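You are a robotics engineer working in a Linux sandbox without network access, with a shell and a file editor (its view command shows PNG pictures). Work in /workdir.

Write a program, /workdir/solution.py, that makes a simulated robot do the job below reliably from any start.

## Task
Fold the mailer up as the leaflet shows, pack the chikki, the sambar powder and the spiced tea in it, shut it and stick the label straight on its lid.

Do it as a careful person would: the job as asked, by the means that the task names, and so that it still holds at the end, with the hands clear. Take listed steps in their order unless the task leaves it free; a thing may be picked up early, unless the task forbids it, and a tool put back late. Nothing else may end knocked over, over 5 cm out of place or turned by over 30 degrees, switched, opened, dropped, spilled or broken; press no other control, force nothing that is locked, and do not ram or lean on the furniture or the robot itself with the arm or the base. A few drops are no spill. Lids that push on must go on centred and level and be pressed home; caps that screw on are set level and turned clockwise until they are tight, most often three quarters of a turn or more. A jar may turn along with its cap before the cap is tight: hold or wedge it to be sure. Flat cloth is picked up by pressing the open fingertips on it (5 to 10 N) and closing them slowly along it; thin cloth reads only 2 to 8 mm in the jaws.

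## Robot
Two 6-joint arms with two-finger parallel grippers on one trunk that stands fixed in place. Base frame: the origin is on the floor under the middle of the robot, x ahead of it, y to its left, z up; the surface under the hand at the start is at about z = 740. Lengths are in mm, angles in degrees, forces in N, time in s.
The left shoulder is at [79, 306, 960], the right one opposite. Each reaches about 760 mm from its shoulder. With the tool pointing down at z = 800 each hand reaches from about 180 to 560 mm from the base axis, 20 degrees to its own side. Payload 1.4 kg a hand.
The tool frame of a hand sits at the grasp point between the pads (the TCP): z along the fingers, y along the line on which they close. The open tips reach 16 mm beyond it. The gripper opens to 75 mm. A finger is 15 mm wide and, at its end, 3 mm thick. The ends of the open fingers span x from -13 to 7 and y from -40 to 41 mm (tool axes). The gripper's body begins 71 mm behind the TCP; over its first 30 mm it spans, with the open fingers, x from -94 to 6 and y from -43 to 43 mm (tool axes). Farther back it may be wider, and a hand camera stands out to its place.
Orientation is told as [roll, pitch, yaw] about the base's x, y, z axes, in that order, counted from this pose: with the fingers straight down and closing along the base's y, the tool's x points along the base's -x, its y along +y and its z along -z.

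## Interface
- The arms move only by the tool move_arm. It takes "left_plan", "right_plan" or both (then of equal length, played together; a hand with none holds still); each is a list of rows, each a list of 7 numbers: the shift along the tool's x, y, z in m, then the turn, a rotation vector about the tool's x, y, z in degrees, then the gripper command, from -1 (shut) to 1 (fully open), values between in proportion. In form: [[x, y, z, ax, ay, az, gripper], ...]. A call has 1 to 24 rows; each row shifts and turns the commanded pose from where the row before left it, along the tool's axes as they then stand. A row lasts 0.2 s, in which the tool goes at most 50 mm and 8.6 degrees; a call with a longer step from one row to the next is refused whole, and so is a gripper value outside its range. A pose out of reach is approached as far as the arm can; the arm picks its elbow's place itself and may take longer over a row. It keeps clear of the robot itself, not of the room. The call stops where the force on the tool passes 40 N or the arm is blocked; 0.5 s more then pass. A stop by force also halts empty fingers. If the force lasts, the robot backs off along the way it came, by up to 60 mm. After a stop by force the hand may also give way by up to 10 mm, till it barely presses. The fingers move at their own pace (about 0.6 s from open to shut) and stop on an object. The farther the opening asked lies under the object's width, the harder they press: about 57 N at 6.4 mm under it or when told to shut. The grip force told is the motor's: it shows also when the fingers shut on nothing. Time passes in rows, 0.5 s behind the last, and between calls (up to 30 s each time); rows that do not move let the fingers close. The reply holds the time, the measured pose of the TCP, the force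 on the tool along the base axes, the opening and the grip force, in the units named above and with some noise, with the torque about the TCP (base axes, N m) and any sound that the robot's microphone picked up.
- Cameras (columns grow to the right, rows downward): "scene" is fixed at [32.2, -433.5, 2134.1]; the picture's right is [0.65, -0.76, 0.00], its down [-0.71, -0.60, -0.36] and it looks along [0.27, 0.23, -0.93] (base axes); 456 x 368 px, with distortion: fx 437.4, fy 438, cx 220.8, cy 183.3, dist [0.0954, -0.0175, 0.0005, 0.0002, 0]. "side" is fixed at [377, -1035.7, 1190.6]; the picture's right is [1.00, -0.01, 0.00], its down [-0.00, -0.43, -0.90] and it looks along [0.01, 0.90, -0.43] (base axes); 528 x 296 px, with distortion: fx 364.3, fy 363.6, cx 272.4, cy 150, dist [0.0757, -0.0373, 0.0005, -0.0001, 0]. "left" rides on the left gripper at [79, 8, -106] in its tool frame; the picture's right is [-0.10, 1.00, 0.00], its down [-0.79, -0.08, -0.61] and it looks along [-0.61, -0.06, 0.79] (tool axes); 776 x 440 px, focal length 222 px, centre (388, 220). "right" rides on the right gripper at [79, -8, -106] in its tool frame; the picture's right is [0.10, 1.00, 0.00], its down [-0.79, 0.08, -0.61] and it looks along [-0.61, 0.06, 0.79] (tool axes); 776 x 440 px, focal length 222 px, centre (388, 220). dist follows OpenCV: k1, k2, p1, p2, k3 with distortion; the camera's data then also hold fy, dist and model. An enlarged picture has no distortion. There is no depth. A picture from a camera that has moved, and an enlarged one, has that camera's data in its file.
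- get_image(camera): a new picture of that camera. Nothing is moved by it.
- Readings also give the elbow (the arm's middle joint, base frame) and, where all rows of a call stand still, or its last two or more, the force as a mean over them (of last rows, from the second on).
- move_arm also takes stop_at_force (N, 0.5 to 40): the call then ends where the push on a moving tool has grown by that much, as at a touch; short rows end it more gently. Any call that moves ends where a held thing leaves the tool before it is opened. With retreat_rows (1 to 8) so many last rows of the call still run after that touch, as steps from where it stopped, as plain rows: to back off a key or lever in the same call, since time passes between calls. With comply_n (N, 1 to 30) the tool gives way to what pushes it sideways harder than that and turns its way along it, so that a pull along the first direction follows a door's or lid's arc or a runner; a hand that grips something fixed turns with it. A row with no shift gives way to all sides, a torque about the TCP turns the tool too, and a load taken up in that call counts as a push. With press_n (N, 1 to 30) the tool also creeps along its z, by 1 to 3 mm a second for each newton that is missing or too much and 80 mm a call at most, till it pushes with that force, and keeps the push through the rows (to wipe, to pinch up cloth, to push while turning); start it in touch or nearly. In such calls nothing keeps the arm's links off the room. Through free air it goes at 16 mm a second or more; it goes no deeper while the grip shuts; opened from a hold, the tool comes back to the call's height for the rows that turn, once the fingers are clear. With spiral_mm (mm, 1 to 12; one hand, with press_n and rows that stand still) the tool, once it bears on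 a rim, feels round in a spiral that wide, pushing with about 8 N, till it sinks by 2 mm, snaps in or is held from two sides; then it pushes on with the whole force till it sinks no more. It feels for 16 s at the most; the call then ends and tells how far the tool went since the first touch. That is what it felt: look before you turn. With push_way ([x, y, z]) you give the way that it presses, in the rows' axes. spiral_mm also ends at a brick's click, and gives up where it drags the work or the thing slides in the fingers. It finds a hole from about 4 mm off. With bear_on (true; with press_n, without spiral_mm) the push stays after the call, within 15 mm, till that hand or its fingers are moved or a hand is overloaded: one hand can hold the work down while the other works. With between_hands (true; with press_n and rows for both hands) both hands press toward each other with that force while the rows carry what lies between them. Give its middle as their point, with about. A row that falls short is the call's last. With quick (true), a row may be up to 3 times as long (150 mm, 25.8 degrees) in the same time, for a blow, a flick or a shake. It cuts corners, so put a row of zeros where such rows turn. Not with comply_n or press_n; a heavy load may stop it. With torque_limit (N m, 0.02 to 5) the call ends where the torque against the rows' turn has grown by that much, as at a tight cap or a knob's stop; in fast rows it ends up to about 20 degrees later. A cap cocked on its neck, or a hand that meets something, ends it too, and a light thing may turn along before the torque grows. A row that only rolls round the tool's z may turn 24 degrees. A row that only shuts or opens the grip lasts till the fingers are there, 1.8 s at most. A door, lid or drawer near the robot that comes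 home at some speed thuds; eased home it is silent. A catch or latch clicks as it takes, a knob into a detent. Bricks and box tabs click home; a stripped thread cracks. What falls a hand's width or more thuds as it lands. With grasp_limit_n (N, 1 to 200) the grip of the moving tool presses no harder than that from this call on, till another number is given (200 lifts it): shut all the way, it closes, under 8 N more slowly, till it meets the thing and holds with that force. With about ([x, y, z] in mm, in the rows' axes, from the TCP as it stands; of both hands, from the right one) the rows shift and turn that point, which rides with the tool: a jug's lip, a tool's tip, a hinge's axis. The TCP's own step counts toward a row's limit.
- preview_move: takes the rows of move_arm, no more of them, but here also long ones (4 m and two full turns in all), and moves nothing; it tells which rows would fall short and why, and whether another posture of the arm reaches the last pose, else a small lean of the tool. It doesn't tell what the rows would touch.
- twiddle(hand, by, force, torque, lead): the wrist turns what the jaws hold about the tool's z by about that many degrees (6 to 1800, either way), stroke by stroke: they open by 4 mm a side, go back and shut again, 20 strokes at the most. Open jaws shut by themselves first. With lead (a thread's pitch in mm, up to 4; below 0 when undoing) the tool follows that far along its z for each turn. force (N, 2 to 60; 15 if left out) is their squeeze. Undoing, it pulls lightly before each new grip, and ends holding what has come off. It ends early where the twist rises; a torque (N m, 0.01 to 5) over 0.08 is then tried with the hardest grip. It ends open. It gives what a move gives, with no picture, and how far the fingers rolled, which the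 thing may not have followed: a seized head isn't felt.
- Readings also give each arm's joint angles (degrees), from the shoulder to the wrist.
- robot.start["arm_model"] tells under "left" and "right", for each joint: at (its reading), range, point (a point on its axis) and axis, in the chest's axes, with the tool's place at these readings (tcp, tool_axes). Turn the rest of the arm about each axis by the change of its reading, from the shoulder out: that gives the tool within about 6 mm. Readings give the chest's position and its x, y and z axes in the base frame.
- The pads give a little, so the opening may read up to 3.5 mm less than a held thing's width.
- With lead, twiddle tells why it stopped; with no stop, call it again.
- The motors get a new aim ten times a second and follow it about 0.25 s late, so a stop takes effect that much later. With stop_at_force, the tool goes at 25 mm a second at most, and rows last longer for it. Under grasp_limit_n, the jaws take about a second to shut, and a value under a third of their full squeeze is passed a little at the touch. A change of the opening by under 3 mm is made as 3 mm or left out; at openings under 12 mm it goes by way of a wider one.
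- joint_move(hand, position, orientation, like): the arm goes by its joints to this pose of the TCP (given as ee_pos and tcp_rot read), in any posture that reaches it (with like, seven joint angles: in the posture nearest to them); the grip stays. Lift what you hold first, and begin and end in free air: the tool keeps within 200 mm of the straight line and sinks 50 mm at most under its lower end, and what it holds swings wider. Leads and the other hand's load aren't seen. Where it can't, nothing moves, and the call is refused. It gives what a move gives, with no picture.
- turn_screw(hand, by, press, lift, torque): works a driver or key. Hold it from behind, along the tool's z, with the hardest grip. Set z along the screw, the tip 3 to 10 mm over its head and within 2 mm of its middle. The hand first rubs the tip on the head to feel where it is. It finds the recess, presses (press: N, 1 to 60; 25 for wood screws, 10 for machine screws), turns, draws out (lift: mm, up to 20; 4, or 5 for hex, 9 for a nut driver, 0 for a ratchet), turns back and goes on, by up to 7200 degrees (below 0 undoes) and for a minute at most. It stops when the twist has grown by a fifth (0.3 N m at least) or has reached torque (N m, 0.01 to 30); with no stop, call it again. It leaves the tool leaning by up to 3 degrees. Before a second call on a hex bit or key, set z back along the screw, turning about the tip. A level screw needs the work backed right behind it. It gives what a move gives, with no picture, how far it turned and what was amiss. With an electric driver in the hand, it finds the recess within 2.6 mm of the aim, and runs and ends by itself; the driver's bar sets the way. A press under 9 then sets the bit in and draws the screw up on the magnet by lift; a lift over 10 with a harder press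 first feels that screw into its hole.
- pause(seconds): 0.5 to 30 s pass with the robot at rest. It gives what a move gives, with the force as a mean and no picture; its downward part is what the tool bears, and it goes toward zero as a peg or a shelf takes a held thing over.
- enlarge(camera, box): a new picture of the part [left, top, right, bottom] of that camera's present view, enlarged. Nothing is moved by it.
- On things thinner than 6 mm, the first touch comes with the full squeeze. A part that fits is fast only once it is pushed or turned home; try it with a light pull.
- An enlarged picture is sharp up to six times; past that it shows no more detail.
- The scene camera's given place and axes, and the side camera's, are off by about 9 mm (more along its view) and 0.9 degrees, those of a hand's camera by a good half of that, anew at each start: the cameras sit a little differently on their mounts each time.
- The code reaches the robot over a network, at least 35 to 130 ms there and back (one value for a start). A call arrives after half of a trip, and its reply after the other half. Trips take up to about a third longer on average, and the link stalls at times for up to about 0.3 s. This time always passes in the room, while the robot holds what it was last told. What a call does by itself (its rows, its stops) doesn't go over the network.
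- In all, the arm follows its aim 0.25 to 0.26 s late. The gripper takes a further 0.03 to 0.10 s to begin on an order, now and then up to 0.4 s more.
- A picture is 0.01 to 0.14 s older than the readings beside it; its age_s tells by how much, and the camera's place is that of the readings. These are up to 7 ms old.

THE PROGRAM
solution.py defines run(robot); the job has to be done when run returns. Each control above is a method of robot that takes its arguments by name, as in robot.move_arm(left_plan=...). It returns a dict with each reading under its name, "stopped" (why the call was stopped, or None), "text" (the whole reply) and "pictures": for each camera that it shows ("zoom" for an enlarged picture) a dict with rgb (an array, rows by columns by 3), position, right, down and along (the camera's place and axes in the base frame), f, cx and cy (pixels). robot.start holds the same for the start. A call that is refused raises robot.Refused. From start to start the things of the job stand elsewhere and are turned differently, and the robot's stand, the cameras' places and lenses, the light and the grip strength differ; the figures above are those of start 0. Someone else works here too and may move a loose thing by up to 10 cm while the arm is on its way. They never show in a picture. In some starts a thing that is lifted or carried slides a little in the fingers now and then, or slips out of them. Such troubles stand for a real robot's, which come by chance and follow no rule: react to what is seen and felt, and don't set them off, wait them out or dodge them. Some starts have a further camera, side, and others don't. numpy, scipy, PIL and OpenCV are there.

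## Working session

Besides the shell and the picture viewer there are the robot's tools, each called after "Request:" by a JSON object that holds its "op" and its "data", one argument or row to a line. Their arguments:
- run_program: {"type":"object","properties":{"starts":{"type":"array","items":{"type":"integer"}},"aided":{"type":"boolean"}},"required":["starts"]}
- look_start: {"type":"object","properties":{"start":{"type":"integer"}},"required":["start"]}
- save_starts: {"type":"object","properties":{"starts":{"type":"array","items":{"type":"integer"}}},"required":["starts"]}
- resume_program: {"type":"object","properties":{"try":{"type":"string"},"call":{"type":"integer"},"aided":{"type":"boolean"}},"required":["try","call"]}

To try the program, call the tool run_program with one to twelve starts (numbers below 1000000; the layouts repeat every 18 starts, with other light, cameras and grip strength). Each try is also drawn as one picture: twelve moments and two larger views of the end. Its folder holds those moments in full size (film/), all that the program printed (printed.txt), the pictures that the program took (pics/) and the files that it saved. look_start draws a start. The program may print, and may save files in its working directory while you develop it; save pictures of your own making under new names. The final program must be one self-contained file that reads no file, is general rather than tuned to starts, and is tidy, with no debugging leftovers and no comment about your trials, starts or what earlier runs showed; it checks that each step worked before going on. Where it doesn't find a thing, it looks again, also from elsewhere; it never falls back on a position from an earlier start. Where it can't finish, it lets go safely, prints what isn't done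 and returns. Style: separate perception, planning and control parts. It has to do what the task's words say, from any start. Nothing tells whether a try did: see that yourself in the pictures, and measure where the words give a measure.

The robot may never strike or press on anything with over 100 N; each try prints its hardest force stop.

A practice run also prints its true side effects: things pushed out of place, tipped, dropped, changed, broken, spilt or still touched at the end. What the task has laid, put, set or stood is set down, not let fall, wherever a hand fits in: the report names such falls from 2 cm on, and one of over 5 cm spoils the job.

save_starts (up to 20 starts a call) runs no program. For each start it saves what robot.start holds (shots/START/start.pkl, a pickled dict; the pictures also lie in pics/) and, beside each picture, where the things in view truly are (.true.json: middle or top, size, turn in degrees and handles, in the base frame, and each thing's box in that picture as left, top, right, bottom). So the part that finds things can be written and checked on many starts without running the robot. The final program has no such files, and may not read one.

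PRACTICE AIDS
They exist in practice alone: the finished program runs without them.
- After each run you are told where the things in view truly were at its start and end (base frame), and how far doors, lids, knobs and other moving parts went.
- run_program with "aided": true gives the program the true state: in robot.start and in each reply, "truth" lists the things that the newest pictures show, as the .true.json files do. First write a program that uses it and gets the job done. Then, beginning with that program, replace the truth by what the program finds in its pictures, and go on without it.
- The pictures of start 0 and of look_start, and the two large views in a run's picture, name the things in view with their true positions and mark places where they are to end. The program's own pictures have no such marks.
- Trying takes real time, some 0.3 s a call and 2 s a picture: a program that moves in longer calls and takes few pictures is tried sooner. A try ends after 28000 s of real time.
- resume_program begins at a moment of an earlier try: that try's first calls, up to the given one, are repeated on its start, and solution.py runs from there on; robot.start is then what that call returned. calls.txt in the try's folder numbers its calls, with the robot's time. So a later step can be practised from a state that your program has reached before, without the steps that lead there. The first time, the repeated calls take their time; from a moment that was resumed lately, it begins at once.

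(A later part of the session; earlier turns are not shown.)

```bash
cd /workdir && ls && wc -l parts/* dev/*.py && cat dev/mk.sh dev/last.sh build.sh && cat dev/h.py
```

```text
build.sh
dev
log.txt
parts
parts_v1
pics
runs
shots
solution.py
start0
viz
   113 parts/10_geometry.py
    77 parts/15_mailer.py
   113 parts/20_kinematics.py
    49 parts/25_shapes.py
    94 parts/30_camera.py
   101 parts/32_sketch.py
   171 parts/34_belief.py
   155 parts/40_room.py
   151 parts/50_control.py
    27 dev/base0.py
    51 dev/cal1.py
    24 dev/cal2.py
    38 dev/cal3.py
    24 dev/cal4.py
    36 dev/e1.py
     4 dev/e2.py
    56 dev/exp_common.py
   182 dev/h.py
    43 dev/kin.py
    16 dev/lag.py
     8 dev/mkstart.py
    13 dev/off.py
   329 dev/ops.py
   190 dev/ops_old.py
    27 dev/p1.py
    11 dev/p2.py
    11 dev/p3.py
     5 dev/p4.py
     1 dev/s10.py
     1 dev/state.py
     9 dev/stiff.py
    27 dev/t1.py
    13 dev/t2.py
    13 dev/t3.py
    13 dev/t4.py
    13 dev/t5.py
     9 dev/t6.py
     8 dev/truth.py
    25 dev/viz.py
  2251 total
#!/bin/bash
# mk.sh run call : build for a resume at that checkpoint ; mk.sh : build for a fresh start
cd /workdir
if [ -n "$1" ]; then python3 -c "
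import base64,glob
f=glob.glob('runs/$1*/state_$2.pkl')[0]; open('dev/state.py','w').write('STATE=%r\n'%base64.b64encode(open(f,'rb').read()))"; ./build.sh dev/state.py dev/h.py dev/ops.py dev/e2.py
else ./build.sh dev/h.py dev/ops.py dev/e2.py; fi
#!/bin/bash
# show log and montage of the last run: last.sh [cols] [width] [sed range] [run]
cd /workdir; d=$(ls -d runs/${4}* | tail -1); date +%T; cut -c1-${W:-330} $d/log.txt; tail -4 $d/printed.txt | cut -c1-300
f=$( (ls $d/look_*.png; ls $d/pics/*.png | grep -v -e /000_ -e _left -e _right) 2>/dev/null | sed -n "${3:-1,\$p}"); [ -n "$f" ] && python3 dev/viz.py viz/m.png ${1:-3} ${2:-480} $f; true
#!/bin/bash
# usage: build.sh [extra files appended]
cd /workdir; cat parts/*.py "$@" > solution.py; python3 -c "import ast;ast.parse(open('solution.py').read())"
import pickle
np.set_printoptions(precision=1,suppress=True,linewidth=200)
LOGF=open('log.txt','w')
def P(*a): print(*a,file=LOGF,flush=True)
def tool(z,y):
    z=unit(np.array(z,float)); y=np.array(y,float); y=unit(y-z*(y@z)); return np.stack([cross(y,z),y,z],1)
def stance(cam,lean=0,pitch=0):
    '''cam: heading (deg, mailer frame) the camera stands toward; lean: hand body toward +X; pitch: fingers point toward +Y'''
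    return rot(EX*pitch)@rot(EY*lean)@rot(EZ*(cam-180))@FINGERS_DOWN
TNAMES={'mailer front wall':'front','mailer back wall':'back','mailer lid':'lid','mailer tuck flap':'flap'}
for s_,w_ in ((1,'right'),(-1,'left')):
    TNAMES.update({f'mailer {w_} front ear':('front ear',s_),f'mailer {w_} back ear':('back ear',s_),f'mailer {w_} outer wall':('outer',s_),f'mailer {w_} wall top':('top',s_),f'mailer {w_} inner wall':('inner',s_),f'mailer {w_} lid wing':('wing',s_),f'mailer {w_} wing':('wing',s_)})
def short(k): return k if isinstance(k,str) else ''.join(w[0] for w in k[0].split())+'+-'[k[1]<0]
class Count:
    def __init__(s,robot,n): s.r,s.n,s.start,s.Refused=robot,n,robot.start,robot.Refused
    def __getattr__(s,k):
        def f(**a):
            s.n+=1; r=getattr(s.r,k)(**a); s.last=r; upd(r); return r
        return f
TANG={}; ANG={}; M=np.eye(4); TRUE={}; BLOCKS=[]; DATA=[]; SHOTS=[0]
def upd(r):
    for t in r.get('truth',[]):
        TRUE[t['name']]=t
        if t['name'] in TNAMES and 'now' in t: TANG[TNAMES[t['name']]]=t['now']
def fix(): M[:]=B.frame; ANG.update(B.angles)
def tr():
    t=TRUE.get('mailer'); seen=[TNAMES.get(x['name']) for x in RB.last.get('truth',[])]
    return ('T%s y%s t%s '%([int(c) for c in t['centre']],t['yaw'],t['tilt']) if t else '')+' '.join('%s=%d'%(short(k),round(v)) for k,v in TANG.items() if abs(v)>1.5 and k in seen and k not in EXTRA.get('mute',()))
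def est(): return 'E%s '%B.values[:4]+' '.join('%s=%d'%(short(k),round(v)) for k,v in B.angles.items() if abs(v)>1.5 and k not in EXTRA.get('mute',()))
def show(h,tag=''):
    Mi=inverse(M); a=h.aim; P('#%d'%RB.n,tag,h.name[0],'aim',apply(Mi,a.place),'is',apply(Mi@h.tcp,a.on),'F',h.force@M[:3,:3],'o%.0f'%np.linalg.norm(other(h).force),'g%.1f/%.0f'%(h.gap,m.reply[h.name+'_grip_force']),(m.reply['stopped'] or '')[:90],*[l[:200] for l in m.reply['text'].split('\n') if any(w in l for w in ('sound','hear','short','clear','reach'))],tr())
def other(h): return R if h is L else L
def room(h,ang=None,touched=(),arm=True): return Room(M,ang or ANG,BLOCKS,other(h).balls() if arm else None,touched)
def balls(h,a): return arm_balls(h.errors,h.errors.reading_for(a.into(M).tcp)[0],a.gap)
def score(h,a,ang=None,touched=(),working=28,arm=True):
    d=room(h,ang,touched,arm).eases(balls(h,a),working); d['reach']=h.margin(a.into(M))/14; n=min(d,key=d.get); return '%.2f%s'%(d[n],short(n))
def plan(h,steps,arm=True,tag=''):
    """steps: (aim, rotations, angle changes, touched, working) in the mailer frame"""
    aims,least=choose_stances(h.errors,[(a.into(M),M[:3,:3]@r,room(h,{**ANG,**an},t,arm),w) for a,r,an,t,w in steps])
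    aims=[a.into(inverse(M)) for a in aims]
    P('plan',tag,h.name[0],'%.2f'%least,*['%s(%s)'%(score(h,a,{**ANG,**st[2]},st[3],st[4],arm),desc(a.rotation)) for a,st in zip(aims,steps)])
    return aims
def desc(r): return 't%d>%d c%d'%(round(np.degrees(np.arccos(np.clip(-r[2,2],-1,1)))),round(heading(-r[:,2])),round(heading(r[:,0])))
def go(h,*aims,tag=None,ok=False,**k):
    lo=min(h.margin(a.into(M)) for a in aims); g=min(arm_gap(balls(h,a),other(h).balls()) for a in aims)
    if g<12: P('  arms gap',round(g))
    if g<-5: raise Halt('arms')
    why=m.go(h,[a.into(M) for a in aims],**k)
    if tag is not None or why or lo<4: show(h,str(tag)+('' if lo>4 else ' MARGIN %d'%lo))
    if why: P('   TEXT',m.reply['stopped'],'|',' '.join(l for l in m.reply['text'].split('\n') if ':' not in l or 'heard' in l)[:300])
    if why and not ok: raise Halt(why)
    return why
class Halt(Exception): pass
def park(h,z=130,x=230,y=-10):
    s=-h.sign; swing(h,Aim((s*x,y,z),stance(90-90*s,s*15),h.aim.gap),keep=True)
def run(robot):
    try: main(robot)
    except Halt as e: P('HALT',e)
    except Exception:
        import traceback; P(traceback.format_exc()[-900:])
    pickle.dump(DATA,open('data.pkl','wb'))
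def both(la,ra,step=20,turn=5,tag=None,**k):
    lw,rw=[],[]; l0,r0=L.aim,R.aim
    for a,b in zip(la,ra):
        a,b=a.into(M),b.into(M); n=max(len(spaced(l0,[a],step,turn)),len(spaced(r0,[b],step,turn)))
        lw+=[l0.toward(a,(i+1)/n) for i in range(n)]; rw+=[r0.toward(b,(i+1)/n) for i in range(n)]; l0,r0=a,b
    why=m.play({L:lw,R:rw},**k)
    if tag is not None or why: show(L,tag); show(R,tag)
    return why
def swing(h,a,touched=(),keep=False):
    q,mar=h.errors.reading_for(a.into(M).tcp)
    if mar<3: P('swing margin',h.name,round(mar),q)
    o=other(h)
    if arm_gap(balls(h,a),o.balls())<40 and not o.aim.push.any() and not keep: park(o)
    way,least=route(room(h,touched=touched),h.errors,h.aim_q,q,a.gap)
    if least<15: P('  route room',round(least),len(way),score(h,a,working=0))
    why=m.travel(h,way,a.into(M))
    if why: show(h,'swing'); raise Halt(why)
    d=difference(h.reading,h.command)
    if np.linalg.norm(d[:3])>9 or np.linalg.norm(d[3:])>4: P('  DESYNC',h.name,d); m.resync(h)
def here(h): return h.aim.into(inverse(M))
def wait(s,tag=None):
    m.take(RB.pause(seconds=s))
    if tag is not None: P('#%d'%RB.n,tag,tr())
def pic(c): RB.get_image(camera=c); P('#%d'%RB.n,'pic',c,tr())
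def zoom(c,p,half=60):
    if c in('left','right'): C=(L if c=='left' else R).camera(); f,cx,cy=222,388,220
    else: p0=START['pictures'][c]; C=camera_pose(p0); f,cx,cy=p0['f'],p0['cx'],p0['cy']
    d=apply(inverse(C)@M,p); u,v=cx+f*d[0]/d[2],cy+f*d[1]/d[2]
    return RB.enlarge(camera=c,box=[int(u-half),int(v-half*.6),int(u+half),int(v+half*.6)])
def view_of(h,picture):
    view=View(picture); C=inverse(h.camera())
    for o in m.hands: view.hide(apply(C,o.balls()),RADII)
    return view
def draw(view,sk,txt=''):
    im=np.clip(view.rgb,0,255).astype(np.uint8).copy(); mt=sk.matches()
    for p,q in zip(sk.pixels,mt): cv2.circle(im,(int(p[0]*4),int(p[1]*4)),4,(0,255,0) if q>.4 else (255,0,0),-1,shift=2)
    cv2.putText(im,txt,(5,430),0,0.6,(255,255,0),2); return im
def fit_best(h,view):
    base=B.values.copy(),B.covariance.copy(); best=None; rng=np.random.default_rng(0); local=B.part[h.errors][h.errors.LOCAL]
    for attempt in range(8):
        B.values[:],B.covariance=base[0],base[1].copy()
        if attempt: B.loosen(5,1.5,[1]+[6]*16); B.covariance[local,local]+=np.r_[[0.5]*3,[2]*3]**2
        f=Fit(B,view,h.errors,h.camera); f.learn_card()
        if attempt>1: B.values[:]+=0.6*f.across@np.linalg.solve(np.linalg.cholesky(f.slopes@f.across+1e-6*np.eye(len(f.slopes))).T,rng.normal(size=len(f.slopes)))
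        f.refine(1 if attempt<2 else 0.6,14 if attempt else 8); q,n=f.quality(); q-=0.12*(attempt>0)
        if best is None or q>best[0]: best=q,n,attempt,f,B.values.copy(),B.covariance.copy()
        if best[0]>(0.68 if attempt==0 else 0.55) or n<30: break
    q,n,attempt,f,B.values[:],B.covariance=best
    return f,(q,n,attempt),base
def look(h,tag='',scans={},quiet=False,need=0.38):
    picture=RB.get_image(camera=h.name)['pictures'][h.name]
    h.q=h.linkage.solve(camera_pose(picture)@inverse(h.errors.mount))[0]
    DATA.append(dict(n=RB.n,cam=h.name,pic=picture,reply={k:v for k,v in m.reply.items() if k!='pictures'},truth=dict(TRUE),ang=dict(TANG),state=state(),command=h.command))
    B.new_posture(h.errors,h.q); B.loosen(0.3,0.1,[0.2]+[1.2]*16); view=view_of(h,picture); t0=apply(inverse(B.frame)@h.tcp,(0,0,16))
    for name,c in scans.items():
        f=Fit(B,view,h.errors,h.camera); f.learn_card(); a,sc=f.scan(name,c); B.expect(name,a,4)
    f,q,base=fit_best(h,view); cv2.imwrite('look_%03d.png'%RB.n,draw(view,f.sketch(),'%d %s %s %.2f'%(RB.n,h.name,tag,q[0]))[...,::-1])
    if q[0]>need: f.accept()
    else: B.values[:],B.covariance=base
    for o in m.hands: o.rebase()
    fix()
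    if not quiet or q[0]<0.7: P('#%d'%RB.n,'look',tag,h.name[0],'q%.2f/%d/%d'%q,'d',apply(inverse(B.frame)@h.tcp,(0,0,16))-t0,est(),tr())
    if q[0]<=need and q[1]>60: raise Halt('lost')
    return q[0]
def state(): return dict(values=B.values.copy(),cov=B.covariance.copy(),postures=[h.errors.posture for h in m.hands],true=dict(TRUE),hands=[(h.command,h.aim_q,h.lead,vars(h.aim)) for h in m.hands],extra=dict(EXTRA))
EXTRA={}
def done(tag=''):
    S={k:v for k,v in START.items() if k not in('pictures','truth','text')}; S['pictures']={k:{a:b for a,b in v.items() if a!='rgb'} for k,v in START['pictures'].items()}; pickle.dump((RB.n,state(),S),open('state_%d.pkl'%RB.n,'wb')); P('== #%d %s'%(RB.n,tag),est())
def setup(start):
    global m,L,R,B
    m=Motion(type('S',(),{'start':start})); L,R=m.hands; B=Belief([L.errors,R.errors])
def restore(st):
    B.values[:]=st['values']; B.covariance[:]=st['cov']; L.errors.posture,R.errors.posture=st['postures']; TRUE.update(st['true']); fix(); blocks()
def blocks():
    BLOCKS[:]=[Block(pose((*t['centre'][:2],740),rot(EZ*t['yaw'])),t['size']) for n,t in TRUE.items() if n in('chikki','sambar powder','spiced tea','label feeder')]
def begin(robot,free=True):
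    global RB,START
    n=0
    if 'STATE' in globals():
        import base64; n,st,START=pickle.loads(base64.b64decode(STATE))
    else: START=robot.start
    RB=Count(robot,n); RB.last=robot.start; setup(START); m.robot=RB; upd(robot.start); blocks()
    m.take(robot.start if 'left_ee_pos' in robot.start else RB.pause(seconds=0.5))
    if n: restore(st)
    for h in m.hands: h.restart(h.gap if h.gap>1 else 0)
    if n and 'hands' in st:
        EXTRA.update(st['extra'])
        for h,x in zip(m.hands,st['hands']): h.command,h.aim_q,h.lead=x[:3]; h.aim=Aim(**x[3])
    elif n and free:
        for h in m.hands: m.resync(h)
def survey():
    B.assume([0,1,3],[400,40,-90],[300,300,90]); fix()
    ways={h:spaced(h.aim,[Aim((310,h.sign*150,990),FINGERS_DOWN,75)],40,6) for h in m.hands}; m.play(ways)
    for h in m.hands:
        p=RB.get_image(camera=h.name)['pictures'][h.name]; view=view_of(h,p); B.new_posture(h.errors,h.q)
        g=np.mgrid[300:600:8,-450:450:8,740:741].reshape(3,-1).T; seen=apply(inverse(h.camera()),g); c=view.at(view.project(seen[view.shows(seen)]))
        t=tint(c)@unit(TINT_OVER_TABLE); table=np.median(c[(t>np.percentile(t,10))&(t<np.percentile(t,45))],0); view.card=table*np.exp([0.3,0.08,-0.11])
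        if h is L:
            x=Fit(B,view,h.errors,h.camera).locate(np.arange(-180,180,4),350); B.assume([0,1,3],x,[30,30,5]); P('located',x)
            v0=B.values.copy(); f=Fit(B,view,h.errors,h.camera); f.learn_card(); f.refine(0.4,10)
        else:
            f=Fit(B,view,h.errors,h.camera); f.learn_card(); f.refine(1,12)
        q=f.quality(); P('survey',q,est(),tr()); f.accept(); cv2.imwrite('look_%03d.png'%RB.n,draw(view,f.sketch())[...,::-1])
        DATA.append(dict(n=RB.n,cam=h.name,pic=p,reply={k:v for k,v in m.reply.items() if k!='pictures'},truth=dict(TRUE),ang=dict(TANG),state=state(),command=h.command))
    for h in m.hands: h.rebase()
    fix(); blocks()
def fingertips(h):
    view=View(RB.enlarge(camera=h.name,box=[283,136,493,255])['pictures']['zoom'])
    tips=np.array([(5.7,s*(h.gap/2+2),16) for s in (-1,1)]); red=view.rgb[...,0]
    pred=lambda:view.project(apply(inverse(h.errors.true_mount()),tips)).ravel()
    dark=red<0.55*np.median(red[:100])+0.45*np.percentile(red[-30:],20); n,lab=cv2.connectedComponents(np.uint8(dark)); seen=[]
    for p in pred().reshape(2,2):
        row=lab[-5]; xs=np.flatnonzero(row); x=xs[np.abs(xs-p[0]-np.sign(p[0]-388)*60).argmin()]
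        ys,xs=np.nonzero(lab==row[x]); seen+=[xs[ys<ys.min()+3].mean(),ys.min()-0.5]
    P('tips',h.name,np.array(seen)-pred()); B.observe(pred,np.array(seen),1.5,B.part[h.errors][16:22]); h.rebase()
def calibrate():
    for h in m.hands:
        m.go(other(h),[Aim((300,-h.sign*380,950),FINGERS_DOWN,75)]); Z=rot(EZ*-B.values[3])
        swing(h,Aim((0,20,45),Z@FINGERS_DOWN,75)); look(h); fingertips(h)
        for p,r in (((0,0,70),rot(EX*-h.sign*25)@rot(EZ*-h.sign*90)),((0,0,70),rot(EY*-25)@rot(EX*h.sign*15)@rot(EZ*-h.sign*30))):
            swing(h,Aim(p,Z@r@FINGERS_DOWN,75)); look(h)
```

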